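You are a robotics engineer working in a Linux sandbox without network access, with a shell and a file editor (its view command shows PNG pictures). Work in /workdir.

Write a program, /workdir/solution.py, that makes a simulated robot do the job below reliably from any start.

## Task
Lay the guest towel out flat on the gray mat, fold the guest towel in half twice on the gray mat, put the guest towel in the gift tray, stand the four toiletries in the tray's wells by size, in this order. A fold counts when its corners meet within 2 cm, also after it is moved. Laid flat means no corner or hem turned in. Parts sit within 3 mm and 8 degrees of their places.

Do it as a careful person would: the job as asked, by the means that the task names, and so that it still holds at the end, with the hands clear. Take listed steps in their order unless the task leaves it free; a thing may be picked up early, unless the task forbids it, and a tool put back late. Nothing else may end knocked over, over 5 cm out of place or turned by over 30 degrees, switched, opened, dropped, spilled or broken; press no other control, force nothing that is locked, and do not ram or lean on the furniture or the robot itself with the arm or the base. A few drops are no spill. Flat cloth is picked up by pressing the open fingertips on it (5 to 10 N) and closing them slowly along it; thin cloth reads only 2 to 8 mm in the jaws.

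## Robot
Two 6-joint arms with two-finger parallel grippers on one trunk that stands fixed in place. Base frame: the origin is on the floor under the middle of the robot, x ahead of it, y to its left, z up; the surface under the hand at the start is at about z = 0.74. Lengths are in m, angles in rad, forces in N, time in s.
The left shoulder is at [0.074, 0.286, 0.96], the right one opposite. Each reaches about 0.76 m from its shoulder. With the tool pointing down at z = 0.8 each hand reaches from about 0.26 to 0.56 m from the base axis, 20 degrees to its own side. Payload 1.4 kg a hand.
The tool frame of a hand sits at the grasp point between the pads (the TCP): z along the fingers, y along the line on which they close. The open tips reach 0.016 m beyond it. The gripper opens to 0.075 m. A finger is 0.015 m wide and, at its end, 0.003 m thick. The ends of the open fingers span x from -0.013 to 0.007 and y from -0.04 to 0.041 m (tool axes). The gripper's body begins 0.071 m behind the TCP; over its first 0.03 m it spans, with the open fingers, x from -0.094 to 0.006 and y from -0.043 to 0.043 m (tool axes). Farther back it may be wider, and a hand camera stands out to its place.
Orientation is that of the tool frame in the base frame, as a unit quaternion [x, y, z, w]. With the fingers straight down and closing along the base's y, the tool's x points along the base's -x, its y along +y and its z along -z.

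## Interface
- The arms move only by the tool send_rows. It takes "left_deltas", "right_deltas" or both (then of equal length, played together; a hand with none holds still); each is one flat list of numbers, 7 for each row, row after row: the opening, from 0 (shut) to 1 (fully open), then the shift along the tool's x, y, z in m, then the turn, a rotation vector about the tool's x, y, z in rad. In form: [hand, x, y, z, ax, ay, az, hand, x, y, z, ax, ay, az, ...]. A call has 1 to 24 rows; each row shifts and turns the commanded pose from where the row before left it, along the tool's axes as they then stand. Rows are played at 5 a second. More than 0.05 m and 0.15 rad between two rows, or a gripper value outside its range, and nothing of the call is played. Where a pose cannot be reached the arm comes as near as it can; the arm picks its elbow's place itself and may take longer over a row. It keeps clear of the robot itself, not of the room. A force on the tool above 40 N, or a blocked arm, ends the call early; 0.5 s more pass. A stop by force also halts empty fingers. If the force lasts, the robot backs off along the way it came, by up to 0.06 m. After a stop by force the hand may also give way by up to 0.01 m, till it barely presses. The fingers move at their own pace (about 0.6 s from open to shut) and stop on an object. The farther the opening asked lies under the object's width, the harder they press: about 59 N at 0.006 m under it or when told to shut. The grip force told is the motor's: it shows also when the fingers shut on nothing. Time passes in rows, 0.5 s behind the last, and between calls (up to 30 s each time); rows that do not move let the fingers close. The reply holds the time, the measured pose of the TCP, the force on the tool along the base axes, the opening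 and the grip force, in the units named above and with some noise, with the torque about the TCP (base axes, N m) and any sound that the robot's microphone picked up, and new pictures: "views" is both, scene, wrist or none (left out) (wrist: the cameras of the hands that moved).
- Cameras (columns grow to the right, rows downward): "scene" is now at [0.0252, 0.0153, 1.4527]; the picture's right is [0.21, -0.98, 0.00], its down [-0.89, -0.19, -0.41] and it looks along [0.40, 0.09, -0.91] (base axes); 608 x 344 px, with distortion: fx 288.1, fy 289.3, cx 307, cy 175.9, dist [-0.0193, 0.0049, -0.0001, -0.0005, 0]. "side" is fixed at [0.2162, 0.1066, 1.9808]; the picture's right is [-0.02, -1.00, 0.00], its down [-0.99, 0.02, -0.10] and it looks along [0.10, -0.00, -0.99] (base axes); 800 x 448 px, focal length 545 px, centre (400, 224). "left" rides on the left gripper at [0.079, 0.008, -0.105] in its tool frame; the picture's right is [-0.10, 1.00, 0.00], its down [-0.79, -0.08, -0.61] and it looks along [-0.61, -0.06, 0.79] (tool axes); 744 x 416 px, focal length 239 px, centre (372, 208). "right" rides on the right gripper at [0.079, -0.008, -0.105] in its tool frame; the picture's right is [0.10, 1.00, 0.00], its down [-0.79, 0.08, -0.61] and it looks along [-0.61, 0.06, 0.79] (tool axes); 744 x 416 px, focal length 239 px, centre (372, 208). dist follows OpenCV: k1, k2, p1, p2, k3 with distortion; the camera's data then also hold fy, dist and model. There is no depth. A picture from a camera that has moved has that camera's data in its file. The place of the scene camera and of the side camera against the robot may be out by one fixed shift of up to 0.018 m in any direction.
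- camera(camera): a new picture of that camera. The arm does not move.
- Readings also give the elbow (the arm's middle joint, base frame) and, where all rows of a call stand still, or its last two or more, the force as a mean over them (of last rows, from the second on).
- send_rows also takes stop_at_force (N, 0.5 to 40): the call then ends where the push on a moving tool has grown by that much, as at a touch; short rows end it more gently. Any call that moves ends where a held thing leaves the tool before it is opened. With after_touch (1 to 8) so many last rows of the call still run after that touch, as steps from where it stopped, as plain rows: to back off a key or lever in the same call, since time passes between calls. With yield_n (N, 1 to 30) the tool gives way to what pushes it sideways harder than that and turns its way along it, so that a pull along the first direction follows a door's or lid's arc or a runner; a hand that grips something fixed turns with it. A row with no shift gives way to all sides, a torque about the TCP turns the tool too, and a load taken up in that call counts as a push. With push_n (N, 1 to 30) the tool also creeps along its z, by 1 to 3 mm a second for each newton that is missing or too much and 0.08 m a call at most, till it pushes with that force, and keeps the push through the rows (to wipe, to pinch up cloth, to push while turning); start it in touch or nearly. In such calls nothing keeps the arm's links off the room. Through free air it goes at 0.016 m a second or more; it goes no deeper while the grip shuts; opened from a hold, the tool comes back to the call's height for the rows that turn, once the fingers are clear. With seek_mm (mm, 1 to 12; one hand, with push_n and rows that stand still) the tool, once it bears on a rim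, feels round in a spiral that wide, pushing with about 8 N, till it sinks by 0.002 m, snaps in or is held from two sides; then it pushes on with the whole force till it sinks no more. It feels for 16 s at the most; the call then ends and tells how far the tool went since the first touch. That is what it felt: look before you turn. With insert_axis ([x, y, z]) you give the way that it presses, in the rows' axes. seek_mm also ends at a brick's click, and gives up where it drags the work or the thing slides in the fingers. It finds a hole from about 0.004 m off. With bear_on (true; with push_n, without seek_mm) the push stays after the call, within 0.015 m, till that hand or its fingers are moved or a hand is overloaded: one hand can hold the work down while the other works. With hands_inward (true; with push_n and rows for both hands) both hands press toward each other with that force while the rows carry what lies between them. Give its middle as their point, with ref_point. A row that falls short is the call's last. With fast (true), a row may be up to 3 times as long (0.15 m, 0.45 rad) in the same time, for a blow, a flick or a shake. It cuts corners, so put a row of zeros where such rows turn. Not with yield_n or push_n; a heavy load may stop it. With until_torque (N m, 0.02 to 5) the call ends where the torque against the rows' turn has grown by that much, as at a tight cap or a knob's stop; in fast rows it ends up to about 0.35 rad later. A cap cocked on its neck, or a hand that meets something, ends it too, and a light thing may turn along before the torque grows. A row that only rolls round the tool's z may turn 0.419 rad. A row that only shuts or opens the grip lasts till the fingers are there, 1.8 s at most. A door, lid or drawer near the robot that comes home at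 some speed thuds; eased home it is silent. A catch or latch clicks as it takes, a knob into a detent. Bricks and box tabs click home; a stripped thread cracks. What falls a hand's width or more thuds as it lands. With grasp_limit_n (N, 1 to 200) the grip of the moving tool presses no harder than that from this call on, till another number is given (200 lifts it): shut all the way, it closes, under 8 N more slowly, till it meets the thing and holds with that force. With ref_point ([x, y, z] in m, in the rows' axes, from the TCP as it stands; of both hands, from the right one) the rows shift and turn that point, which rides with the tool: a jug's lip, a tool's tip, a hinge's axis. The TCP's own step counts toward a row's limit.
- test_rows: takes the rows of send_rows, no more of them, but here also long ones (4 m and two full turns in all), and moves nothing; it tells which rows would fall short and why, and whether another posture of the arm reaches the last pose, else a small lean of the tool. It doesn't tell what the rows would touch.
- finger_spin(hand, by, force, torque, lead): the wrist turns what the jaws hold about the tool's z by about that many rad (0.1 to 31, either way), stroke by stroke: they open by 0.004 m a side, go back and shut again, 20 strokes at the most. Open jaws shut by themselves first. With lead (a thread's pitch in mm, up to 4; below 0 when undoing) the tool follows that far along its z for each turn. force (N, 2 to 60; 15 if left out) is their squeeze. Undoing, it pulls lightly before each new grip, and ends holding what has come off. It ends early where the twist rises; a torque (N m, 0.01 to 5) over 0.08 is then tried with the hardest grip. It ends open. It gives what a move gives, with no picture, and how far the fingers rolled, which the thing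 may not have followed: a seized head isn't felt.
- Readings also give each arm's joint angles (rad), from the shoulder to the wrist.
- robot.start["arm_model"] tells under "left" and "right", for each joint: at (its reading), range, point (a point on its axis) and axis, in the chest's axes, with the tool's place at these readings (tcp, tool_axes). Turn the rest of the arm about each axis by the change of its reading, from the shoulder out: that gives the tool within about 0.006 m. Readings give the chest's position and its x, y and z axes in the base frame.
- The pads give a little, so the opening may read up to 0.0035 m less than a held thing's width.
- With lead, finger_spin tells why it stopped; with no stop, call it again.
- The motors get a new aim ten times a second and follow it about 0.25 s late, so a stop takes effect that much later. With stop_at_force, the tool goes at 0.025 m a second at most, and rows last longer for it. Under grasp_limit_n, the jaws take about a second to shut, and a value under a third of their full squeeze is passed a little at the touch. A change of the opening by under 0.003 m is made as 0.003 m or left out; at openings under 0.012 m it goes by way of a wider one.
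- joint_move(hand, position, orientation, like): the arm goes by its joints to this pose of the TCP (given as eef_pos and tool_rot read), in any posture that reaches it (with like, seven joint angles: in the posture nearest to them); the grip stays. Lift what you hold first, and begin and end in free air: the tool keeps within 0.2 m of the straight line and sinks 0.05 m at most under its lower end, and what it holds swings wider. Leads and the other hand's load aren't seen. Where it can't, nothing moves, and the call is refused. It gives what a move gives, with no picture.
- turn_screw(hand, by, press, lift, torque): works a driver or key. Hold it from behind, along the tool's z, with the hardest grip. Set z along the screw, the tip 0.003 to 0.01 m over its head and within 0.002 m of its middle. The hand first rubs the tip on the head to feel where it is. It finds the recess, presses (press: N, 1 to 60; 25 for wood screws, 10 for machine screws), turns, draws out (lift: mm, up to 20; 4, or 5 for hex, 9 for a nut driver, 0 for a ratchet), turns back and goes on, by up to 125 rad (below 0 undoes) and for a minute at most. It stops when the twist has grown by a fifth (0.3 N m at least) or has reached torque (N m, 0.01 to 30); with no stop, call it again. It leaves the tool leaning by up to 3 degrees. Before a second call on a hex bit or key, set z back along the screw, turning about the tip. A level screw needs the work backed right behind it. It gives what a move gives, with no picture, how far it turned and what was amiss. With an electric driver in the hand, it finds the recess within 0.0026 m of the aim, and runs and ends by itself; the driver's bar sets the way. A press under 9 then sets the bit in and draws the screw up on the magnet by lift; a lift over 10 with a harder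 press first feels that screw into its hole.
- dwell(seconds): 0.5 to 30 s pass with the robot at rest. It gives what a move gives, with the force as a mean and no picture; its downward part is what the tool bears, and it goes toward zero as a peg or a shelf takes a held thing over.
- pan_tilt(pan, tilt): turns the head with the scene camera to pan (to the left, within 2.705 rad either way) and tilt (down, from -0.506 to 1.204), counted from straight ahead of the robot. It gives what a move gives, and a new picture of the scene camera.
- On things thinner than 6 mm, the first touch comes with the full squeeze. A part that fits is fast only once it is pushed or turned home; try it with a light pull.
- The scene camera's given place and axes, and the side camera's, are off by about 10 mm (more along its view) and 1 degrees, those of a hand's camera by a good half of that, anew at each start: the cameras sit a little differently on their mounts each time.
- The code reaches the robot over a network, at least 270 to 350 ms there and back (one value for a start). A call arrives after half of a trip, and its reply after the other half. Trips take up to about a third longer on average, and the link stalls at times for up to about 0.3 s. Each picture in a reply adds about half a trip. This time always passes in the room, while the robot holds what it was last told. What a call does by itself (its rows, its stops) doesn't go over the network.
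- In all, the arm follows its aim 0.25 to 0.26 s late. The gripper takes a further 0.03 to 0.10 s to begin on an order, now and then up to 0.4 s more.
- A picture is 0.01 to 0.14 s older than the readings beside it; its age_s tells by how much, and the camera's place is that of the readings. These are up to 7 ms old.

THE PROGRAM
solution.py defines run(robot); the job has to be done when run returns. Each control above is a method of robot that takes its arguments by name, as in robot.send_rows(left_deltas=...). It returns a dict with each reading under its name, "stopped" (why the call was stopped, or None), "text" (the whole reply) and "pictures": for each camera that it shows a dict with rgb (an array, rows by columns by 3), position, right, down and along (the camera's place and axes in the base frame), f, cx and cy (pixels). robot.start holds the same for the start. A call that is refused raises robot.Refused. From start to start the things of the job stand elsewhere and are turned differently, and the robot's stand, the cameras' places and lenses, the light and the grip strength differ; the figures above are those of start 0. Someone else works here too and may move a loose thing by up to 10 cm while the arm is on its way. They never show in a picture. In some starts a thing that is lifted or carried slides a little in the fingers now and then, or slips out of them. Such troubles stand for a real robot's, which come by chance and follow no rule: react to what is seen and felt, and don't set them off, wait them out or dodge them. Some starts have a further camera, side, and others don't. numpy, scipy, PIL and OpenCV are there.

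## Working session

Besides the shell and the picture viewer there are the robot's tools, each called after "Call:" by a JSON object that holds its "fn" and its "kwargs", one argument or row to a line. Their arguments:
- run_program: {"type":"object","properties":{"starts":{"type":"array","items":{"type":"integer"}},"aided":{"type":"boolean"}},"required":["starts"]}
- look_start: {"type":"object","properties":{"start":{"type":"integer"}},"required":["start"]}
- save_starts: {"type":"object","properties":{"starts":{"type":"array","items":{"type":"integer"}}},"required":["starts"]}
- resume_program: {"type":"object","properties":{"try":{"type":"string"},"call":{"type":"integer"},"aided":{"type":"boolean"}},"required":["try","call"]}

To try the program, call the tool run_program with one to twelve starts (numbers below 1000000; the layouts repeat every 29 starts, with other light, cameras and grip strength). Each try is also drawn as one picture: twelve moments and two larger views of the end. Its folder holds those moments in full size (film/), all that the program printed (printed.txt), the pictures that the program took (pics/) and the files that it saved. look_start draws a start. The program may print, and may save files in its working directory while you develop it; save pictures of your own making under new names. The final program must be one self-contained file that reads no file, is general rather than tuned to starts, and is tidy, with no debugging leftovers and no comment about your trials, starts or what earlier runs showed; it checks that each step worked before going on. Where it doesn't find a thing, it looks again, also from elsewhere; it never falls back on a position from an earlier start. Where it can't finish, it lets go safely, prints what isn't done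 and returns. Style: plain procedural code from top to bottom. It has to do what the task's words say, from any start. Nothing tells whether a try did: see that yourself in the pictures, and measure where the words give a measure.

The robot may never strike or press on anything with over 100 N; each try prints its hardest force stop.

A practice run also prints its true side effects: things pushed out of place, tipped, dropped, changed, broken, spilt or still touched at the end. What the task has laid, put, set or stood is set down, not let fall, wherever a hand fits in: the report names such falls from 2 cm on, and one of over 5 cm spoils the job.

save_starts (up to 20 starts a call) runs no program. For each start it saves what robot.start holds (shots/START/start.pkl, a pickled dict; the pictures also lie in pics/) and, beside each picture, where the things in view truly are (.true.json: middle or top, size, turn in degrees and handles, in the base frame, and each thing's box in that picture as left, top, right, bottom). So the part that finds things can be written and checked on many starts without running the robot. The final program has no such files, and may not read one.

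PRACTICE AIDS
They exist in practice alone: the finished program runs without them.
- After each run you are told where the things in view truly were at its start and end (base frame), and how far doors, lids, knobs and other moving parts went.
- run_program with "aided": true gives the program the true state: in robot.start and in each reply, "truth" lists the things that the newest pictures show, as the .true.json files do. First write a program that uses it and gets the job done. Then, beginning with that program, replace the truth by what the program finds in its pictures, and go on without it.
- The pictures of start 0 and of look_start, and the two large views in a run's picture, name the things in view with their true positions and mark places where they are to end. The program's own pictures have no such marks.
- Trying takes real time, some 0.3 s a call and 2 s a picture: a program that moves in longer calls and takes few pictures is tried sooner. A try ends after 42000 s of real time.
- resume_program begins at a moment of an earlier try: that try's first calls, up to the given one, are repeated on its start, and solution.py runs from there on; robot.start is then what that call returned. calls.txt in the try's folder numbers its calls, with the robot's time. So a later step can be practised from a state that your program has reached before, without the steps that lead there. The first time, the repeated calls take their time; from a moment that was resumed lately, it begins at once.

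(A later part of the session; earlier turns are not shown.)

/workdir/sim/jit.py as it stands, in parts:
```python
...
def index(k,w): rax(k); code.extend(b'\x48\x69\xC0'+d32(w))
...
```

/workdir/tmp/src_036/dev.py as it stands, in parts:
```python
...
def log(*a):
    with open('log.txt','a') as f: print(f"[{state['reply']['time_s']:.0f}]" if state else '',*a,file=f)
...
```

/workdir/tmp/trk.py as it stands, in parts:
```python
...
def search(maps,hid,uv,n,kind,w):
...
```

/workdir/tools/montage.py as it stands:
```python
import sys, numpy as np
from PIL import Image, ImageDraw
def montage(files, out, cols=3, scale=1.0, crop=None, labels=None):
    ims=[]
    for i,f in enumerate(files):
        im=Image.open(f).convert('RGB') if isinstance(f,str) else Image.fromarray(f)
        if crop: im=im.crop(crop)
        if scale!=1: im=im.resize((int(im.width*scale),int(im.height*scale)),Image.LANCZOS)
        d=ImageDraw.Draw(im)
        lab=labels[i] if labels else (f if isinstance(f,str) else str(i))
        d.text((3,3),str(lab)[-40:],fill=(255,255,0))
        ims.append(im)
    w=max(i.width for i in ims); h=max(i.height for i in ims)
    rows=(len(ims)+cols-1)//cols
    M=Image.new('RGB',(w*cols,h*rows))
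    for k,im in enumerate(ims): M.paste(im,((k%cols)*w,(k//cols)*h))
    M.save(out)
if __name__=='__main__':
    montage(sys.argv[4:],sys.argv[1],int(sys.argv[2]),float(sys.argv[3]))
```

```bash
cd /workdir; cat src/a_base.py src/b_move.py src/dev.py src/x22.py
```

```text
import re
import time

import numpy as np
import cv2
from scipy import ndimage
from scipy.spatial import cKDTree
from scipy.spatial.transform import Rotation

HANDS = ("left", "right")
SIDE = {"left": 1.0, "right": -1.0}
UP = np.array([0.0, 0.0, 1.0])
JAW = 0.075
TIP = 0.016
TABLE = 0.74

state = {}


def unit(v):
    v = np.asarray(v, float)
    return v / np.maximum(np.linalg.norm(v, axis=-1, keepdims=True), 1e-12)


def length(v):
    return np.linalg.norm(v, axis=-1)


def turn(vector):
    return cv2.Rodrigues(np.asarray(vector, float))[0]


def turn_vector(matrix):
    return Rotation.from_matrix(matrix).as_rotvec()


def wrap(angle, period=2 * np.pi):
    return (angle + period / 2) % period - period / 2


def heading(v):
    return float(np.arctan2(v[1], v[0]))


def ray(angle):
    return np.stack([np.cos(angle), np.sin(angle)], -1)


def left_of(v):
    return np.asarray(v)[..., 1::-1] * [-1, 1]


def at(xy, z):
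    xy = np.asarray(xy, float)[..., :2]
    return np.concatenate([xy, np.zeros_like(xy[..., :1]) + np.asarray(z)[..., None]], -1)


# ---------------------------------------------------------------- the arms

LOW = np.array([-2.58, -1.535, 0.035, -1.535, 0.035, -2.059])
HIGH = np.array([3.02, 2.059, 3.054, 1.535, 3.106, 2.059])
UPPER_ARM, FOREARM, CROOK = 0.264, np.hypot(0.245, 0.06), np.arctan2(0.06, 0.245)
WRIST = np.array([-0.044, 0.0, -0.1664])


def arm_base(hand):
    return np.array([0.06, 0.3 * SIDE[hand]])


def bearing(hand, p):
    return heading(np.asarray(p)[:2] - arm_base(hand))


def tool_axes(yaw, tilt=0.0, toward=0.0):
    """Fingers down, turned by yaw, then leaned so that they point toward a heading."""
    lean = turn(np.array([np.sin(toward), -np.cos(toward), 0.0]) * tilt)
    return lean @ turn(UP * yaw) @ np.diag([-1.0, 1.0, -1.0])


def joint_angles(hand, p, R):
    """Joint angles for tool poses (any leading shape), and the arm's spare length."""
    wrist = p + R @ WRIST
    d = wrist[..., :2] - arm_base(hand)
    azimuth = np.arctan2(d[..., 1], d[..., 0])
    out = at(ray(azimuth), 0.0)
    across = at(left_of(out), 0.0)
    z = R[..., 2]
    pitch = np.arctan2((z * out).sum(-1), z[..., 2]) % (2 * np.pi)
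    hinge = out * np.cos(pitch)[..., None] - UP * np.sin(pitch)[..., None]
    swing = np.arcsin(np.clip((z * across).sum(-1), -1, 1))
    roll = np.arctan2(-(hinge * R[..., 1]).sum(-1), (hinge * R[..., 0]).sum(-1))
    r = length(d) - 0.02 - 0.074 * np.sin(pitch)
    h = wrist[..., 2] - 0.96 - 0.074 * np.cos(pitch)
    span = np.hypot(r, h)
    bend = np.arccos(np.clip((span ** 2 - UPPER_ARM ** 2 - FOREARM ** 2) / (2 * UPPER_ARM * FOREARM), -1, 1))
    shoulder = np.arctan2(r, h) - np.arctan2(FOREARM * np.sin(bend), UPPER_ARM + FOREARM * np.cos(bend))
    elbow = bend + CROOK
    s = SIDE[hand]
    q = np.stack([-s * azimuth, shoulder, elbow, pitch - shoulder - elbow, np.pi / 2 + s * swing, -s * roll], -1)
    return q, UPPER_ARM + FOREARM - span


def reach_margin(hand, p, R):
    """How far inside its limits the arm is at these poses, in rad; below zero is out of reach."""
    q, spare = joint_angles(hand, p - state["error"][hand][7:10], R)
    q -= state["error"][hand][:6] * [-SIDE[hand], 1, 1, 1, -SIDE[hand], -SIDE[hand]]
    return np.minimum(np.minimum(q - LOW, HIGH - q).min(-1), spare * 10)


def joint_lines(hand, p, R):
    """Each joint's axis, a point on it, and the lever at which the hand's weight bends it."""
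    q = joint_angles(hand, p, R)[0]
    out = at(ray(-SIDE[hand] * q[0]), 0.0)
    across = at(left_of(out), 0.0)
    pitches = np.array([np.pi / 2, q[1], q[1] + q[2] - CROOK, q[1:4].sum(), q[1:4].sum() + np.pi / 2])
    links = np.outer(np.sin(pitches), out) + np.outer(np.cos(pitches), UP)
    points = at(arm_base(hand), 0.96) + np.cumsum(links * [[0.02], [UPPER_ARM], [FOREARM], [0.074], [0]], 0)
    points = np.vstack([at(arm_base(hand), 0.96), points])
    levers = (points[5] + 0.05 * R[:, 2] - points) @ out * [0, 1, 1, 1, 0, 0]
    return [UP, across, across, across, links[4], R[:, 2]], points, levers


def true_pose(hand, p, R, error=None, lines=None):
    """Where the tool really is at a reading; error holds six joint offsets, a sag and a shift."""
    error = state["error"][hand] if error is None else error
    axes, points, levers = lines or joint_lines(hand, p, R)
    for k in range(5, -1, -1):
        bent = turn(axes[k] * (error[k] + error[6] * levers[k]))
        p, R = points[k] + bent @ (p - points[k]), bent @ R
    return p + error[7:10], R


def reading_for(hand, p, R):
    """The reading at which the tool really is at this pose."""
    read_p, read_R = p, R
    for _ in range(4):
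        got_p, got_R = true_pose(hand, read_p, read_R)
        read_p, read_R = read_p + p - got_p, turn(turn_vector(R @ got_R.T)) @ read_R
    return read_p, read_R


# ---------------------------------------------------------------- moving

def reading(hand, reply=None):
    reply = reply or state["reply"]
    return np.array(reply[hand + "_eef_pos"]), Rotation.from_quat(reply[hand + "_tool_rot"]).as_matrix()


def measured(hand):
    return true_pose(hand, *reading(hand))


def fingertip(hand):
    p, R = measured(hand)
    return p + R[:, 2] * TIP


def grip_width(hand):
    return state["reply"][hand + "_grip_width"]


def begin(robot):
    state.clear()
    state.update(robot=robot, reply=robot.start, head=np.zeros(6), cast={}, solids={}, things={}, berth=0.0, began=time.monotonic())
    state["error"] = {h: np.zeros(13) for h in HANDS}
    state["mount"] = {h: np.zeros(3) for h in HANDS}
    state["sent"] = {h: reading(h) for h in HANDS}
    state["aim"] = {h: reading(h) for h in HANDS}
    state["jaw"] = {h: min(grip_width(h), JAW) for h in HANDS}


def spent():
    """The share of its time that the job has used."""
    return max(state["reply"]["time_s"] / 6000, (time.monotonic() - state["began"]) / 36000)


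def step(p=None, R=None, jaw=None, rows=1):
    """One leg of a path; what is left out stays as it was."""
    return p, R, jaw, rows


def move(paths, speed=0.045, views=None, **options):
    """Play paths of equally many legs, one for each hand that moves; speed is in m a row.

    Returns whether they were played to their end."""
    fast = speed > 0.045
    spin = 0.33 if fast else 0.125
    poses = {h: [(*state["aim"][h], state["jaw"][h])] for h in paths}
    for legs in zip(*paths.values()):
        ends, count = {}, 1
        for hand, (p, R, jaw, rows) in zip(paths, legs):
            p0, R0, jaw0 = poses[hand][-1]
            shift = np.zeros(3) if p is None else np.asarray(p, float) - p0
            twist = np.zeros(3) if R is None else turn_vector(R0.T @ R)
            ends[hand] = shift, twist, 0.0 if jaw is None else jaw - jaw0
            count = max(count, rows, int(np.ceil(max(length(shift) / speed, length(twist) / spin) - 1e-6)))
        for hand, (shift, twist, widen) in ends.items():
            p0, R0, jaw0 = poses[hand][-1]
            poses[hand] += [(p0 + shift * t, R0 @ turn(twist * t), jaw0 + widen * t)
                            for t in np.arange(1, count + 1) / count]
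    total, first, misses = len(next(iter(poses.values()))) - 1, 0, 0
    while first < total:
        last = min(first + 24, total)
        call, sent = dict(options), {}
        for hand, track in poses.items():
            rows, sent[hand] = [], [state["sent"][hand]]
            for before, (p, R, jaw) in zip(track[first:last], track[first + 1:last + 1]):
                p0, R0 = sent[hand][-1]
                still = length(p - before[0]) < 1e-9 and np.abs(R - before[1]).max() < 1e-9
                p1, R1 = (p0, R0) if still else reading_for(hand, p, R)
                shift, twist = R0.T @ (p1 - p0), turn_vector(R0.T @ R1) * (not still)
                scale = 1 / max(1, length(shift) / (0.149 if fast else 0.0495), length(twist) / (0.44 if fast else 0.148))
                rows += [np.clip(jaw / JAW, 0, 1), *shift * scale, *twist * scale]
                sent[hand].append((p0 + R0 @ shift * scale, R0 @ turn(twist * scale)))
            call[hand + "_deltas"] = [float(v) for v in rows]
        if fast:
            call["fast"] = True
        if views and last == total:
            call["views"] = views
        reply = state["reply"] = state["robot"].send_rows(**call)
        short = {h: int(row) for h, row in re.findall(r"(left|right) hand out of reach.*?row (\d+)", reply["text"])}
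        played = min(short.values(), default=last - first)
        for hand, track in poses.items():
            state["sent"][hand] = sent[hand][played]
            state["aim"][hand], state["jaw"][hand] = track[first + played][:2], track[first + played][2]
            p, R = reading(hand)
            astray = length(p - sent[hand][played][0]) > (0.05 if state["jaw"][hand] == 0 else 0.03)
            if reply["stopped"] or hand in short or "push_n" in options or astray:
                row = np.argmin([length(q - p) + 0.1 * length(turn_vector(R.T @ Q)) - 1e-6 * k
                                 for k, (q, Q) in enumerate(sent[hand])])
                state["sent"][hand] = p, R if hand in short or reply["stopped"] else sent[hand][row][1]
                state["aim"][hand] = true_pose(hand, *state["sent"][hand])
                if reply["stopped"]:
                    state["jaw"][hand] = track[first + max(row, 1)][2]
        first, misses = first + max(played, 1), misses + bool(short)
        if reply["stopped"] or misses > 8:
            return False
    return all(length(state["aim"][h][0] - track[-1][0]) < 0.015 for h, track in poses.items()) or not short


def correct(goals, views=None, gain=1.0):
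    """Aim the soft arms past their goals (position and axes) by what they miss.

    Each joint comes to rest from the same side every time, so that its friction repeats."""
    paths = {}
    for hand, (p, R) in goals.items():
        (now_p, now_R), (aim_p, aim_R) = measured(hand), state["aim"][hand]
        shift, twist = p - now_p, turn_vector(R @ now_R.T)
        aim_p = aim_p + shift * min(gain, 0.04 / max(length(shift), 1e-9))
        aim_R = turn(twist * min(0.8 * gain, 0.15 / max(length(twist), 1e-9))) @ aim_R
        back = true_pose(hand, aim_p, aim_R, np.array([1, -1, -1, 1, -1, 1, 0, 0, 0, 0]) * 0.012)
        paths[hand] = [step(*back, rows=2), step(), step(aim_p, aim_R, rows=2), step(rows=3)]
    return move(paths, views=views)


def settle(goals, within=0.002, tries=2):
    for _ in range(tries):
        off = {h: (p, R) for h, (p, R) in goals.items()
               if length(p - measured(h)[0]) > within or length(turn_vector(R @ measured(h)[1].T)) > 0.025}
        if not off or not correct(off):
            break

# ---- DEV
import os, pickle, time as _time
np.set_printoptions(precision=4,suppress=True,linewidth=200)
def startno(): return int(os.getcwd().split('start')[-1].split('_')[0])
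def log(*a):
    with open('log.txt','a') as f: print(f"[{state['reply']['time_s']:.0f}]" if state else '',*a,file=f)
class Spy:
    def __init__(s,robot):
        os.makedirs('pics',exist_ok=True); s.r=robot; s.start=robot.start; s.Refused=robot.Refused; s.seen=set(os.listdir('pics')); s.n=0; s.t0=_time.time(); s.truth=robot.start.get('truth'); s.known={}; s.note(s.truth)
        s.rec('start',{},robot.start,sorted(f for f in s.seen if f.endswith('png')))
    def note(s,t):
        for th in (t if isinstance(t,list) else t['things']) if t else []:
            if 'centre' in th: s.known[th['name']]=th
    def rec(s,name,kw,r,files):
        d={k:v for k,v in r.items() if k!='pictures'}
        d['pictures']={c:{k:v for k,v in p.items() if k!='rgb'} for c,p in (r.get('pictures') or {}).items()}
        with open('trace.pkl','ab') as f: pickle.dump(dict(n=s.n,call=name,kw=kw,reply=d,files=files,real=_time.time()-s.t0,aim=dict(state.get('aim',{})),mount=dict(state.get('mount',{})),st={k:state.get(k) for k in ('error','head','cast','mat','mount','tray','solids','things')}),f)
    def __getattr__(s,name):
        fn=getattr(s.r,name)
        def call(**kw):
            r=fn(**kw); s.n+=1
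            now=set(os.listdir('pics')); files=sorted(f for f in now-s.seen if f.endswith('png')); s.seen=now
            s.rec(name,kw,r,files)
            if r.get('truth'): s.truth=r['truth']; s.note(s.truth)
            hs=[h for h in HANDS if h+'_deltas' in kw]
            with open('log.txt','a') as f:
                print(f"  #{s.n} t={r.get('time_s')} real={_time.time()-s.t0:.0f} {name}",{k:(len(v)//7 if 'deltas' in k else v) for k,v in kw.items()},
                  *[f"{h[0]} {r[h+'_eef_pos']} F{r[h+'_ft_force']} w{r[h+'_grip_width']} g{r[h+'_finger_force']}" for h in hs if h+'_eef_pos' in r],(r.get('stopped') or '')[:90],['NOTE '+l[:170] for l in r['text'].split('\n') if 'out of reach' in l or 'leant' in l or 'sound' in l or 'thud' in l] or '',files,file=f)
            return r
        return call
def true_thing(name): return state['robot'].known.get(name)
def tw(tag=''):
    T=true_thing('guest towel')
    if T is None: log(tag,'no towel'); return state.get('T')
    c=np.array(T['own_corners']); state['T']=c
    log(tag,'TOWEL',c.tolist(),'open',T['lies_open'],'top',T['top_z'],'edges',np.round(np.linalg.norm(c-np.roll(c,-1,0),axis=1),3),'diag',np.round(np.linalg.norm(c[:2]-c[2:],axis=1),3))
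    return c
def truth_solids():
    t,b=true_thing('gift tray'),true_thing('black prep board')
    if t: state['tray']=np.array([*t['centre'][:2],np.radians(t['yaw'])]); state['solids'].update(tray_solids(state['tray']))
    state['solids']['board']=(np.array([*b['centre'][:2],np.radians(b['yaw']+90)]) if b else state['mat']+[-0.01,-0.28,0],BOARD_HALF,0,BOARD_TOP)
    for k in ['hand cream pot','bath salts tube','rose oil vial','balm stick']:
        t=true_thing(k)
        if t: state['solids'][k]=(np.array([*t['centre'][:2],0]),np.zeros(2),max(t['size'][:2])/2,t['foot_top_z'][1])
def next_job():
    import json,fcntl
    with open('/workdir/tmp/queue.json','r+') as f:
        fcntl.flock(f,fcntl.LOCK_EX); q=json.load(f); job=q.pop(0); f.seek(0); f.truncate(); json.dump(q,f)
    return job
def restore(run):
    t=state['reply']['time_s']; tr=[]
    with open(f'/workdir/runs/{run}/trace.pkl','rb') as f:
        while True:
            try: tr.append(pickle.load(f))
            except EOFError: break
    k=min(range(len(tr)-1),key=lambda k:abs((tr[k]['reply'].get('time_s') or -9)-t))
    state.update({a:b for a,b in tr[k+1]['st'].items() if b is not None}); state['aim']=tr[k+1]['aim']
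    state['sent']={h:reading_for(h,*state['aim'][h]) for h in HANDS}
    state['jaw']={h:(0.0 if grip_width(h)<0.015 else min(grip_width(h),JAW)) for h in HANDS}
    for e in tr[:k+1]: state['robot'].note(e['reply'].get('truth'))
    log('restored',run,tr[k]['n'],t,tr[k]['reply']['time_s'])
def play(legs,**k):
    return move({h:[l[h] for l in legs] for h in legs[0]},**k)
NAMES={'pot':'hand cream pot','tube':'bath salts tube','vial':'rose oil vial','balm':'balm stick'}
def off_truth(name,foot,axes):
    t=true_thing(NAMES[name])
    return 'no truth' if t is None else f"off {np.round((foot+axes[:,2]*TOILETRIES[name][4]/2-t['centre'])*1000,1)} tilt {np.degrees(np.arccos(min(axes[2,2],1))):.0f}/{t['tilt']}"
def truth_in_well(name):
    t,y=true_thing(NAMES[name]),true_thing('gift tray')
    if t is None or y is None: return 'no truth'
    return f"TRUE {np.round((t['centre'][:2]-from_frame([WELL_LINE,WELLS[name][0]],np.array([*y['centre'][:2],np.radians(y['yaw'])])))*1000,1)} z {t['foot_top_z'][0]} tilt {t['tilt']}"
def true_pair(a,b):
    if state.get('T') is None: return '??'
    return ''.join('ABCD'[d.argmin()] if d.min()<0.02 else '-' for d in [length(state['T'][:,:2]-p) for p in (a,b)])
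def dev_late(): return state['reply']['time_s']>state.get('late',1e9)

DEV_VIEWS,DEV_SCENE,DEV_BOTH=None,None,None
END=1900
def now(): return state['reply']['time_s']
def fake(): return 'fake' in os.getcwd()
def spent(): return 1.01*(now()>END)
def dev_strip(): tw('fold1')
def dev_stack(found,corner,axes,cost): tw('peek'); log('stack',None if found is None else (np.round(corner+found[0]@axes,4).tolist(),round(float(found[1]),2)),axes.tolist(),round(cost,2))
real_look_around,job=look_around,run
def look_around():
    if fake(): survey(); truth_solids(); return True
    ok=real_look_around(); log('survey',ok,state.get('mat'),state.get('tray'),true_thing('gift tray'),state['solids'].get('board')); state['late']=END+150
    return ok
if 'fake' in os.getcwd():
    def take_stock(s): return s
def run(robot):
    try: job(Spy(robot))
    except Exception:
        import traceback; log('ERROR',traceback.format_exc()); print(traceback.format_exc()[-300:])
if fake(): FOUR_LAYERS=0.001
```

```bash
cd /workdir; sed -n 212,245p runs/036_start4743/log.txt | cut -c1-300; echo ======; grep -n 'handy' runs/036_start4615/log.txt | head -1
```

```text
  #106 t=263.4 real=919 send_rows {'left_deltas': 13, 'fast': True, 'views': 'wrist'} l [0.2853, 0.2667, 0.8184] F[-1.1, -1.5, 3.6] w0.075 g0.1   ['134_left.png']
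[263] drift left [0.0025 0.001 ] [1.1965 0.     0.    ] [0.3194 0.2514]
  #107 t=265.1 real=921 send_rows {'left_deltas': 3} l [0.2849, 0.2671, 0.7747] F[-0.1, -0.7, 2.4] w0.075 g0.1   []
  #108 t=267.5 real=926 send_rows {'left_deltas': 8} l [0.2875, 0.2723, 0.7778] F[0.5, 1.4, 3.5] w0.075 g0.0   []
  #109 t=270.0 real=928 send_rows {'left_deltas': 8} l [0.2841, 0.2715, 0.7779] F[-0.4, 0.8, 3.1] w0.075 g0.1   []
  #110 t=273.0 real=939 send_rows {'push_n': 6.5, 'left_deltas': 11} l [0.2837, 0.2708, 0.7637] F[-0.3, 0.4, 4.6] w0.075 g0.1   []
  #111 t=274.5 real=949 send_rows {'left_deltas': 3} l [0.2834, 0.2702, 0.7611] F[-0.8, 1.7, 8.5] w0.075 g0.0   []
[274] down left [ 0.0012 -0.0006 -0.0004] [ 1.1925 -0.1882  0.0008] [-0.8, 1.7, 8.5]
  #112 t=278.3 real=981 send_rows {'grasp_limit_n': 200, 'left_deltas': 14} l [0.3045, 0.26, 0.7601] F[-0.8, 0.7, -3.3] w0.0225 g4.0 stopped in row 14 (left hand): the force on the tool passed its limit at 53 N (the reading  []
[278] STATE folded
  #113 t=281.6 real=999 send_rows {'left_deltas': 12, 'fast': True} l [0.0882, 0.5473, 0.9848] F[-1.3, -3.6, -3.7] w0.0748 g0.0   []
  #114 t=None real=1001 camera {'camera': 'scene'}   ['143_scene.png']
  #115 t=283.9 real=1003 pan_tilt {'pan': -0.3, 'tilt': 1.1}   ['144_scene.png']
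  #116 t=285.9 real=1005 pan_tilt {'pan': 0.3, 'tilt': 1.1}   ['145_scene.png']
  #117 t=287.8 real=1007 pan_tilt {'pan': 0.8, 'tilt': 1.1}   ['146_scene.png']
  #118 t=289.6 real=1009 pan_tilt {'pan': 0.3, 'tilt': 1.1}   ['147_scene.png']
  #119 t=292.5 real=1012 send_rows {'right_deltas': 9, 'fast': True, 'views': 'wrist'} r [0.3586, -0.2752, 0.9733] F[6.2, 0.1, 2.4] w0.075 g0.0   ['148_right.png']
  #120 t=295.0 real=1013 send_rows {'right_deltas': 7, 'fast': True} r [0.2698, -0.4689, 0.975] F[-3.3, 2.8, -2.9] w0.075 g0.1   []
  #121 t=298.5 real=1016 send_rows {'right_deltas': 13, 'fast': True, 'views': 'wrist'} r [0.3287, -0.0586, 0.9719] F[-6.3, -5.2, -2.9] w0.075 g0.0   ['150_right.png']
  #122 t=301.7 real=1019 send_rows {'right_deltas': 11, 'fast': True} r [0.2753, -0.467, 0.9746] F[-5.2, 4.1, -2.7] w0.075 g0.0   []
[302] packet [ 0.1897  0.0738 -3.1416] [0.014  0.0313] 0.7
[302] fold2 TOWEL [[0.017, 0.515, 0.007], [-0.024, 0.677, 0.008], [0.335, 0.751, 0.003], [0.354, 0.505, 0.003]] open 0.81 top 0.037 edges [0.167 0.367 0.247 0.337] diag [0.396 0.415]
[302] STATE halved
  #123 t=None real=1020 camera {'camera': 'scene'}   ['152_scene.png']
  #124 t=304.1 real=1022 pan_tilt {'pan': -0.3, 'tilt': 1.1}   ['153_scene.png']
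  #125 t=306.1 real=1024 pan_tilt {'pan': 0.3, 'tilt': 1.1}   ['154_scene.png']
  #126 t=307.9 real=1026 pan_tilt {'pan': 0.8, 'tilt': 1.1}   ['155_scene.png']
  #127 t=309.8 real=1027 pan_tilt {'pan': 0.3, 'tilt': 1.1}   ['156_scene.png']
  #128 t=312.6 real=1030 send_rows {'right_deltas': 9, 'fast': True, 'views': 'wrist'} r [0.358, -0.2768, 0.9742] F[4.7, 0.2, 1.7] w0.075 g0.1   ['157_right.png']
  #129 t=315.1 real=1032 send_rows {'right_deltas': 7, 'fast': True} r [0.2714, -0.4674, 0.9735] F[-5.2, 4.6, -3.4] w0.075 g0.1   []
  #130 t=318.6 real=1035 send_rows {'right_deltas': 13, 'fast': True, 'views': 'wrist'} r [0.3249, -0.0559, 0.974] F[-4.0, -3.4, -1.4] w0.075 g0.1   ['159_right.png']
  #131 t=321.9 real=1037 send_rows {'right_deltas': 11, 'fast': True} r [0.2719, -0.47, 0.9727] F[3.5, -2.5, 0.9] w0.075 g0.1   []
[322] packet [ 0.1867  0.0827 -1.5708] [0.0322 0.015 ] 0.73
[322] fold1 TOWEL [[0.017, 0.515, 0.007], [-0.024, 0.677, 0.008], [0.335, 0.751, 0.003], [0.354, 0.505, 0.003]] open 0.81 top 0.037 edges [0.167 0.367 0.247 0.337] diag [0.396 0.415]
======
401:[489] handy (np.float64(1.2718965164778848), array([ 0.3651,  0.2688, -3.6152]))
```

```bash
cd /workdir; sed -n 270,392p src/h_cloth.py
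```

```text
    mat, options = state["mat"], []
    near, edges = max(0.014 - MAT[0], 0.255 - mat[0]), box_points([0, -LONG / 2, 0], [SHORT, LONG / 2, 0], (9, 9, 1))[:, :2]
    places = np.array([np.append(from_frame([near, v], mat), mat[2]) for v in np.arange(-0.15, MAT[1] - LONG / 2 - 0.02, 0.01)])
    rooms = np.array([room_around(from_frame(edges, place)).min() for place in places])
    for k in np.nonzero(rooms >= min(0.025, rooms.max()))[0][:8]:
        place = places[k]
        grip = clamp(from_frame([0.0, INSET - LONG / 2], place), ray(place[2]), -1)
        far = turned_over(grip, from_frame([SHORT / 2 + 0.022, -LONG / 2], place), -left_of(ray(mat[2])), INSET + 0.01, DEPTH)
        cost = fit_turn("right", grip) + fit_turn("right", far)
        cost += fit_turn("left", clamp(from_frame([0.09, -LONG / 2], place), left_of(ray(mat[2])), 1, 0.035, 2, 0.15))
        options.append(cost - 8 * min(rooms[k], 0.045) + 2 * place[1])
    log("place", np.round(options, 2))
    return places[rooms >= min(0.025, rooms.max())][np.argmin(options)]


def depths(rim, cell=0.015):
    """Places on the cloth, and how far within its rim they lie."""
    spots = plan_grid(cell, rim.min(0), rim.max(0)).reshape(-1, 2)
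    depth = within(rim, spots)
    return spots[depth > 0], depth[depth > 0]


def fetch(rim):
    """Take the towel by a ridge in its middle, lift it clear of everything and hold it over the work place."""
    spots, depth = depths(rim)
    walls, options = clearance(at(spots, FLOOR + 0.009)), []
    unfit = 2 * (walls < 0.009) * (0.04 - walls) - np.minimum(depth, 0.035) + 0.1 * length(spots - rim.mean(0))
    for spot in spots[np.argsort(unfit)[:6]]:
        for hand in HANDS:
            for inward in ray(bearing(hand, spot) + np.array([0.5, 0.25, 0.75]) * np.pi):
                grip = nip(spot - inward * 0.025, inward, 1, 0.05, ground(spot))
                options.append((fit_turn(hand, grip) + length(spot - arm_base(hand)) + DICE.random(), hand, grip))
    _, hand, grip = min(options, key=lambda option: option[0])
    log("fetch", _, hand, grip["spot"])
    if take({hand: grip}, rim) and grip_width(hand) < 0.024:
        top, yaw = from_frame([0.14, -0.06], state["place"]), aimed_angles(hand)[0]
        stops = (grip["spot"], 0.08), (grip["spot"], 0.25), (0.8 * grip["spot"] + 0.2 * top, 0.38), (top, 0.38)
        carry({hand: [(at(xy, MAT_TOP + z), (yaw, 0.0, 3.2 * max(z - 0.11, 0))) for xy, z in stops]}, 0.03)


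def corner_clamp(tip, onward, side, inset=INSET, depth=DEPTH):
    """A grip on the hem that runs on from a tip, or on the one that runs back from it."""
    along = tip["on"] if onward else tip["back"]
    grip = clamp(tip["at"] + along * inset, left_of(along) * (1 if onward else -1), side, depth, play=0.45)
    return {**grip, "inset": inset, "corner": tip["at"], "onward": onward}


def free_corner(rim, shown, place, pull, chance):
    """A grip for the left hand on what looks most like a free corner; chance varies the choice.

    A pull above zero favours corners near a place, one below zero those far from it."""
    options = []
    for tip in tips(rim, shown):
        looks = 0.8 * abs(tip["angle"] - 1.57) + pull * length(tip["at"] - place) - 2 * (pull > 0) + 3 * tip["at"][0] + chance * DICE.random()
        for side in (1, -1):
            grip = corner_clamp(tip, False, side)
            options.append((looks + 0.3 * fit_turn("left", grip) + 0.3 * (side > 0), grip))
    cost, grip = min(options, key=lambda option: option[0], default=(np.inf, None))
    return grip if cost < 1.5 + chance else None


def anchor_for(middle):
    """Where a swung corner is best put down: well away from the heap, on its near right, and handy for the right hand."""
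    place = state["place"]
    spots = from_frame(plan_grid(0.015, (0.0, -LONG / 2 - 0.06), (0.11, 0.0)).reshape(-1, 2), place)
    far, room = length(spots - middle), room_around(spots)
    cost = 6 * np.abs(spots[:, 0] - middle[0] + 0.09) + 30 * np.maximum(0.295 - far, 0) + 1.5 * np.maximum(far - 0.32, 0)
    cost += 15 * np.maximum(0.045 - room, 0) + 10 * (room < 0.025) + 6 * np.maximum(length(spots - arm_base("right")) - 0.54, 0)
    best = np.argsort(cost)[:8]
    cost = cost[best] + [0.6 * fit_turn("right", clamp(spot + [0.0, INSET], ray(place[2]), -1)) for spot in spots[best]]
    return np.append(spots[best[cost.argmin()]], place[2] + 0.2)


def swing(grip, middle, low):
    """Open the heap by the held corner, which ends within the right hand's reach; returns where, or None.

    Low, the corner peels the heap open over its far side; otherwise the towel is hung up and trailed out."""
    top = from_frame([0.13, LONG / 2 + 0.07], state["place"])
    anchor = anchor_for(middle if low else top)
    end = landing(from_frame([INSET, 0.0], anchor), left_of(ray(anchor[2])), -grip["side"] if low else 1, play=0.9)
    log("anchor", anchor, anchor[:2] - middle, fit_turn("left", end), end["turn"])
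    start, first, last = aimed_tip("left")[:2], aimed_angles("left")[0], unwound("left", end["spot"], end["turn"])[0]
    if low:
        out, over = middle[0] + 0.09, min(anchor[1], middle[1] - 0.28)
        stops = [((start + [out, start[1] - 0.03]) / 2, 0.075), ([out, start[1] - 0.04], 0.1), ([out - 0.01, (start[1] + over) / 2 - 0.03], 0.1),
                 ([out - 0.04, over], 0.1), (from_frame([0.05, -0.005], anchor), 0.08)]
        yaws = np.linspace(first, last, 6)
    else:
        stops = [(start + (top - start) * run, z) for run, z in ((0.2, 0.14), (0.5, 0.26), (0.8, 0.37))] + [(top, 0.46)] * 6
        stops += [(top + (end["spot"] - top) * run, z) for run, z in ((0.06, 0.405), (0.26, 0.305), (0.55, 0.18), (0.85, 0.07))]
        yaws = [first, (first + bearing("left", start)) / 2] + [bearing("left", xy) for xy, _ in stops[1:-1]] + [last]
    track = [(at(xy, CLOTH_TOP + z), (yaw, 0.0, 3.2 * max(z - 0.11, 0))) for (xy, z), yaw in zip([(start, 0.035)] + stops, yaws)]
    if not carry({"left": track + [hover(end, 0.01, 0.025, 0.2)]}, 0.03):
        return None
    move({"left": [clamp_step(end, 0.0, UP * 0.012, 3)]})
    set_down({"left": end})
    return anchor[:2]


def hem_pairs(rim, shown, corner):
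    """Pairs of the rim's tips, in the rim's order, each with a doubt that they end a long hem.

    Where a corner is known to lie, its hems may still be gathered into pleats."""
    found, pairs = tips(rim, shown), []

    def run(a, b):
        return (b["index"] - a["index"]) % len(rim) * 0.002

    def short_hem(a, b):
        square = max(a["angle"], b["angle"]) < 1.95
        return square and 0.2 < length(b["at"] - a["at"]) < SHORT + 0.01 and 0.225 < run(a, b) < SHORT + 0.028 and bow(rim, a["at"], b["at"]) < 0.03
    for a in found:
        for b in found:
            chord = b["at"] - a["at"]
            known = corner is not None and min(length(tip["at"] - corner) for tip in (a, b)) < 0.07
            if 0.13 < length(chord) < LONG + 0.07 and run(a, b) < 0.5 and (known or not short_hem(a, b)):
                beside = any(short_hem(c, a) or short_hem(b, c) for c in found)
                doubt = 4 * sum(max(tip["angle"] - 1.85, 0) for tip in (a, b)) - 0.7 * beside + (-0.5 if known else 0.9 * (corner is not None))
                doubt += (3 if known else 6 if beside else 20) * max(0.3 - run(a, b), 0)
                doubt += 12 * max(run(a, b) - 0.41, 0) + 15 * max(length(chord) - LONG, 0)
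                doubt += 4 * (1 - max(a["on"] @ unit(chord), -b["back"] @ unit(chord)))
                doubt += sum(4 * max(2.1 - c["angle"], 0) for c in found if 0 < run(a, c) < run(a, b))
                bulge = ((a["at"] - np.roll(rim, -a["index"], 0)[:int(run(a, b) / 0.002)]) @ left_of(unit(chord))).max()
```

```bash
cd /workdir; python tools/fl.py 036_start4743 255 305 tmp/v1.png; ls runs/036_start4743/film | head -20
```

```text
00_0s.png
01_1407s.png
02_1581s.png
03_1641s.png
04_1691s.png
05_1750s.png
06_1776s.png
07_1806s.png
08_1831s.png
09_1857s.png
10_1887s.png
11_1901s.pngTraceback (most recent call last):
  File "/workdir/tools/fl.py", line 23, in <module>
    if len(sys.argv)>4: montage(fs,sys.argv[4],5,1.0,crop=(110,20,470,290),labels=labs)
                        ~~~~~~~^^^^^^^^^^^^^^^^^^^^^^^^^^^^^^^^^^^^^^^^^^^^^^^^^^^^^^^^
  File "/workdir/tools/montage.py", line 13, in montage
    w=max(i.width for i in ims); h=max(i.height for i in ims)
ValueError: max() iterable argument is empty
```

```bash
cd /workdir; cat > tmp/t4.py <<'E'
import re,glob,sys,numpy as np
for run in sys.argv[1:]:
  for f in sorted(glob.glob(f'runs/{run}_start*/log.txt')):
    L=open(f).read().split('\n')
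    for i,l in enumerate(L):
        if re.match(r'\[\d+\] carry ',l):
            hand,side=l.split()[2:4]
            out=[];d=None
            for m in L[i+1:i+30]:
                if ' drift ' in m: d=m
                if ' down ' in m: out.append('down'+m[m.rfind('['):])
                if 'grasp_limit_n' in m:
                    g=re.search(r'F(\[.*?\]) w([\d.]+)',m); out.append(g.group(1)+'w'+g.group(2)+(' STOP'+re.search(r'row \d+',m).group(0)+re.search(r'at \d+ N',m).group(0) if 'force on' in m else ''))
                if 'STATE' in m or 'hanging' in m: out.append(m.split('] ')[1]); break
            if d:
                v=[np.array(x.split(),float) for x in re.findall(r'\[([-\d. e]+)\]',d[d.index('drift'):])]
                if len(v)==3:
                    o=v[2]-[0.06,0.3 if hand=='left' else -0.3]
                    print(f[5:18],hand[0],side,'r%.2f'%np.hypot(*o),'yaw%.2f'%(v[1][0]-np.arctan2(o[1],o[0])),*out)
E
python tmp/t4.py 035 036 | cut -c1-190
```

```text
035_start4178 l 1 r0.36 yaw0.28 down[1.0, -1.2, 11.8] [0.2, -2.0, 2.7]w0.0213 [5.7, -4.2, 0.6]w0.0182 hanging 0.0153
035_start4178 l 1 r0.49 yaw-1.15 down[-4.7, 3.4, 9.8] [-9.0, 0.8, 15.8]w0.0228 [-2.7, -1.1, 5.0]w0.016 hanging 0.0153
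035_start4178 l 1 r0.34 yaw0.29 down[-2.9, 1.3, 10.8] [-0.2, -4.8, 13.0]w0.0223 [5.8, -10.2, 11.7]w0.0214 hanging 0.0168
035_start4178 l 1 r0.49 yaw-1.00 down[-6.9, 6.6, 9.6] [-7.5, 0.5, 14.1]w0.023 [-2.8, -2.8, 5.2]w0.0187 hanging 0.0156
035_start4210 l 1 r0.32 yaw0.22 down[0.9, -0.5, 9.7] [-1.2, -4.7, 13.9]w0.0225 [4.4, -9.5, 9.1]w0.0198 hanging 0.0138
035_start4210 l 1 r0.46 yaw-0.96 down[-2.0, -0.3, 10.7] [-1.6, -0.5, -0.2]w0.0222 [-2.0, -0.6, 1.4]w0.0135 hanging 0.0102
035_start4210 l 1 r0.33 yaw0.27 down[-4.0, 1.1, 10.2] [5.6, -4.0, 0.2]w0.0237 [-5.4, 1.8, 5.7]w0.021 hanging 0.0177
035_start4210 l -1 r0.46 yaw2.10 down[-0.7, 4.6, 5.8] [-0.1, 0.7, -1.4]w0.0246 [-1.1, 2.1, 5.3]w0.0135 hanging 0.0096
035_start4241 l 1 r0.31 yaw0.24 down[-3.7, -0.5, 12.7] [-0.7, -7.1, 17.3]w0.0239 [0.3, -8.5, 11.6]w0.0202 hanging 0.0139
035_start4301 l 1 r0.30 yaw0.18 down[0.6, -1.3, 13.8] [0.3, -0.7, 2.7]w0.0226 [2.2, -2.5, 0.8]w0.0201 hanging 0.0175
035_start4301 l 1 r0.51 yaw-0.69 down[0.8, -1.5, 8.6] [-2.0, 0.7, 0.7]w0.0228 [-1.1, -3.4, 2.3]w0.0149 hanging 0.0108
035_start4301 l 1 r0.33 yaw0.25 down[2.0, -0.9, 11.7] [0.1, -5.5, 15.6]w0.0232 [-1.0, -2.0, 5.8]w0.0161 hanging 0.0124
035_start4301 l 1 r0.50 yaw-0.77 down[-2.5, 3.5, 7.9] [-0.4, -0.5, 4.0]w0.0253 [-4.1, 5.9, 5.5]w0.0115 hanging 0.0076
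035_start4332 l 1 r0.38 yaw0.22 down[2.5, -2.3, 11.5] [0.8, -9.3, 18.9]w0.0234 [7.3, -5.8, 1.3]w0.0135 hanging 0.0106
035_start4332 r -1 r0.47 yaw0.90 down[-8.1, -4.2, 10.2] [-4.0, 0.2, 10.6]w0.0246 [-1.8, 3.1, 5.2]w0.0155 hanging 0.0152
035_start4396 l 1 r0.36 yaw0.29 down[-4.0, 1.1, 9.8] [-0.8, -1.9, 3.6]w0.0226 [1.7, -3.3, 3.2]w0.02 hanging 0.0166
035_start4396 l 1 r0.53 yaw-1.00 down[-7.2, 7.6, 10.3] [-9.4, -1.4, 16.7]w0.023 [-9.3, 4.2, 8.9]w0.0187 hanging 0.0152
035_start4427 l 1 r0.35 yaw0.23 down[-2.0, 0.3, 10.4] [-1.8, -5.1, 14.2]w0.0238 [-1.2, -0.7, 6.9]w0.0199 hanging 0.0164
035_start4427 l 1 r0.52 yaw-0.97 down[2.1, -3.4, 10.4] [-3.5, -4.3, 11.1]w0.0252 [-1.8, -4.4, 4.6]w0.0185 hanging 0.0157
035_start4427 l 1 r0.35 yaw0.17 down[4.6, -1.7, 9.7] [-0.1, -2.1, 2.8]w0.022 [4.0, -3.9, 2.4]w0.0196 hanging 0.0161
035_start4459 l 1 r0.33 yaw0.27 down[-0.8, 0.8, 10.2] [-1.0, -8.1, 18.4]w0.0224 [0.9, -8.6, 12.3]w0.02 hanging 0.0175
035_start4459 r -1 r0.48 yaw0.86 down[-9.4, -3.2, 10.5] [-4.9, 3.2, 11.6]w0.0235 [-6.5, 1.1, 9.9]w0.02 hanging 0.0168
035_start4459 l 1 r0.32 yaw0.27 down[0.9, 0.3, 9.9] [-0.6, -1.8, 3.6]w0.0223 [-1.1, -1.5, 2.9]w0.0198 hanging 0.0167
035_start4489 l 1 r0.35 yaw0.33 down[-3.5, -0.1, 9.6] [-0.3, -1.1, 3.7]w0.0217 [3.5, -4.6, 1.8]w0.0194 hanging 0.0162
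035_start4489 l 1 r0.46 yaw-0.87 down[0.8, -0.7, 7.8] [-2.8, 1.7, 7.3]w0.0223 [-0.5, -3.5, 1.8]w0.0174 hanging 0.0168
035_start4489 l 1 r0.31 yaw0.23 down[-2.9, -0.3, 11.8] [5.5, -6.5, 2.0]w0.0252 [0.9, -0.6, 3.4]w0.0136 hanging 0.0101
035_start4489 l 1 r0.46 yaw-0.95 down[0.3, -0.9, 8.2] [-2.3, 1.7, 8.3]w0.0258 [-2.0, 3.4, 4.7]w0.0197 hanging 0.0174
035_start4521 l 1 r0.33 yaw0.26 down[2.6, -1.1, 11.2] [-0.6, -7.4, 17.7]w0.0243 [-0.1, -1.9, 5.1]w0.0159 hanging 0.0119
035_start4521 r -1 r0.42 yaw0.71 down[-2.8, -1.8, 10.4] [-2.5, 4.9, 9.2]w0.0251 [-6.9, -7.1, 6.5]w0.0167 hanging 0.0143
036_start4524 l 1 r0.33 yaw0.25 down[-0.3, -0.8, 10.9] [-0.3, -0.9, 4.8]w0.0225 [2.9, -5.1, 2.2]w0.0195 hanging 0.0149
036_start4554 l 1 r0.32 yaw0.18 down[5.5, -1.7, 9.2] [-0.4, -1.4, 4.4]w0.0231 [-2.8, 0.4, 4.3]w0.0204 hanging 0.0184
036_start4585 l 1 r0.32 yaw0.24 down[0.2, -0.9, 12.3] [2.2, -3.4, 5.3]w0.023 [5.9, -5.5, 1.1]w0.019 hanging 0.0137
036_start4615 l -1 r0.26 yaw1.47 down[-2.5, 3.3, 23.8] [0.7, 2.1, -2.4]w0.0216 STOProw 14at 49 N STATE folded
036_start4615 l -1 r0.27 yaw1.42 down[-1.7, 3.5, 20.9] [-0.8, 1.4, -2.2]w0.0216 STOProw 14at 45 N STATE folded
036_start4615 l -1 r0.26 yaw1.29 down[-0.9, 1.9, 5.7] [-4.0, 2.8, 2.5]w0.0223 STOProw 14at 50 N STATE folded
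036_start4615 l -1 r0.26 yaw1.37 down[-0.9, 2.6, 5.6] [0.5, 0.6, -5.2]w0.0221 [0.3, -0.4, 4.3]w0.0195 hanging 0.0134
036_start4615 l -1 r0.40 yaw0.61 down[-3.7, 6.8, 10.8] [0.4, 5.7, 13.6]w0.0227 [-5.8, 5.9, 7.5]w0.0206 hanging 0.0176
036_start4650 l -1 r0.28 yaw1.19 down[-2.9, 1.2, 10.5] [-2.6, 0.7, 4.9]w0.023 STOProw 14at 47 N STATE folded
036_start4650 l -1 r0.29 yaw1.24 down[-5.4, 3.1, 18.8] [-9.8, 6.4, 11.1]w0.0232 STOProw 14at 45 N STATE folded
036_start4650 l -1 r0.29 yaw1.24 down[-2.9, -0.4, 12.2] [-3.9, -0.3, 5.2]w0.023 STOProw 14at 51 N STATE folded
036_start4650 l -1 r0.26 yaw1.06 down[-1.9, 0.6, 11.4] [-9.4, 5.0, 9.5]w0.0232 STOProw 14at 51 N STATE folded
036_start4682 l 1 r0.31 yaw0.18 down[-0.9, 0.0, 12.7] [0.5, -2.7, 4.8]w0.0223 [2.0, -3.3, 3.2]w0.019 hanging 0.016
036_start4713 l 1 r0.38 yaw0.05 down[0.5, -1.7, 10.1] [0.7, -2.8, 3.4]w0.0219 [7.3, -5.0, 0.0]w0.0185 hanging 0.0119
036_start4713 l 1 r0.37 yaw0.11 down[-1.7, -0.2, 9.7] [-0.4, -6.6, 14.3]w0.0216 [3.0, -3.0, 4.0]w0.0182 hanging 0.0146
036_start4743 l -1 r0.26 yaw1.38 down[-0.8, 1.7, 8.5] [-0.8, 0.7, -3.3]w0.0225 STOProw 14at 53 N STATE folded
036_start4809 l 1 r0.33 yaw0.08 down[-1.6, -0.5, 9.8] [0.5, -2.2, 2.8]w0.0221 [-6.4, 1.2, 4.4]w0.0199 hanging 0.0193
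036_start4839 l -1 r0.26 yaw1.04 down[-3.3, 1.3, 18.6] [-0.7, 1.5, -2.4]w0.0224 [-0.1, 0.0, 3.1]w0.0202 hanging 0.0176
036_start4871 l -1 r0.26 yaw1.17 down[-2.6, 0.4, 13.3] [-9.8, 5.8, 8.7]w0.023 STOProw 14at 49 N STATE folded
036_start4871 l -1 r0.26 yaw1.18 down[-4.0, -0.1, 11.3] [-10.9, 7.5, 14.5]w0.0234 STOProw 14at 58 N STATE folded
036_start4871 l -1 r0.26 yaw1.17 down[-3.8, 3.4, 19.1] [-8.5, 5.4, 9.4]w0.023 STOProw 14at 50 N STATE folded
```

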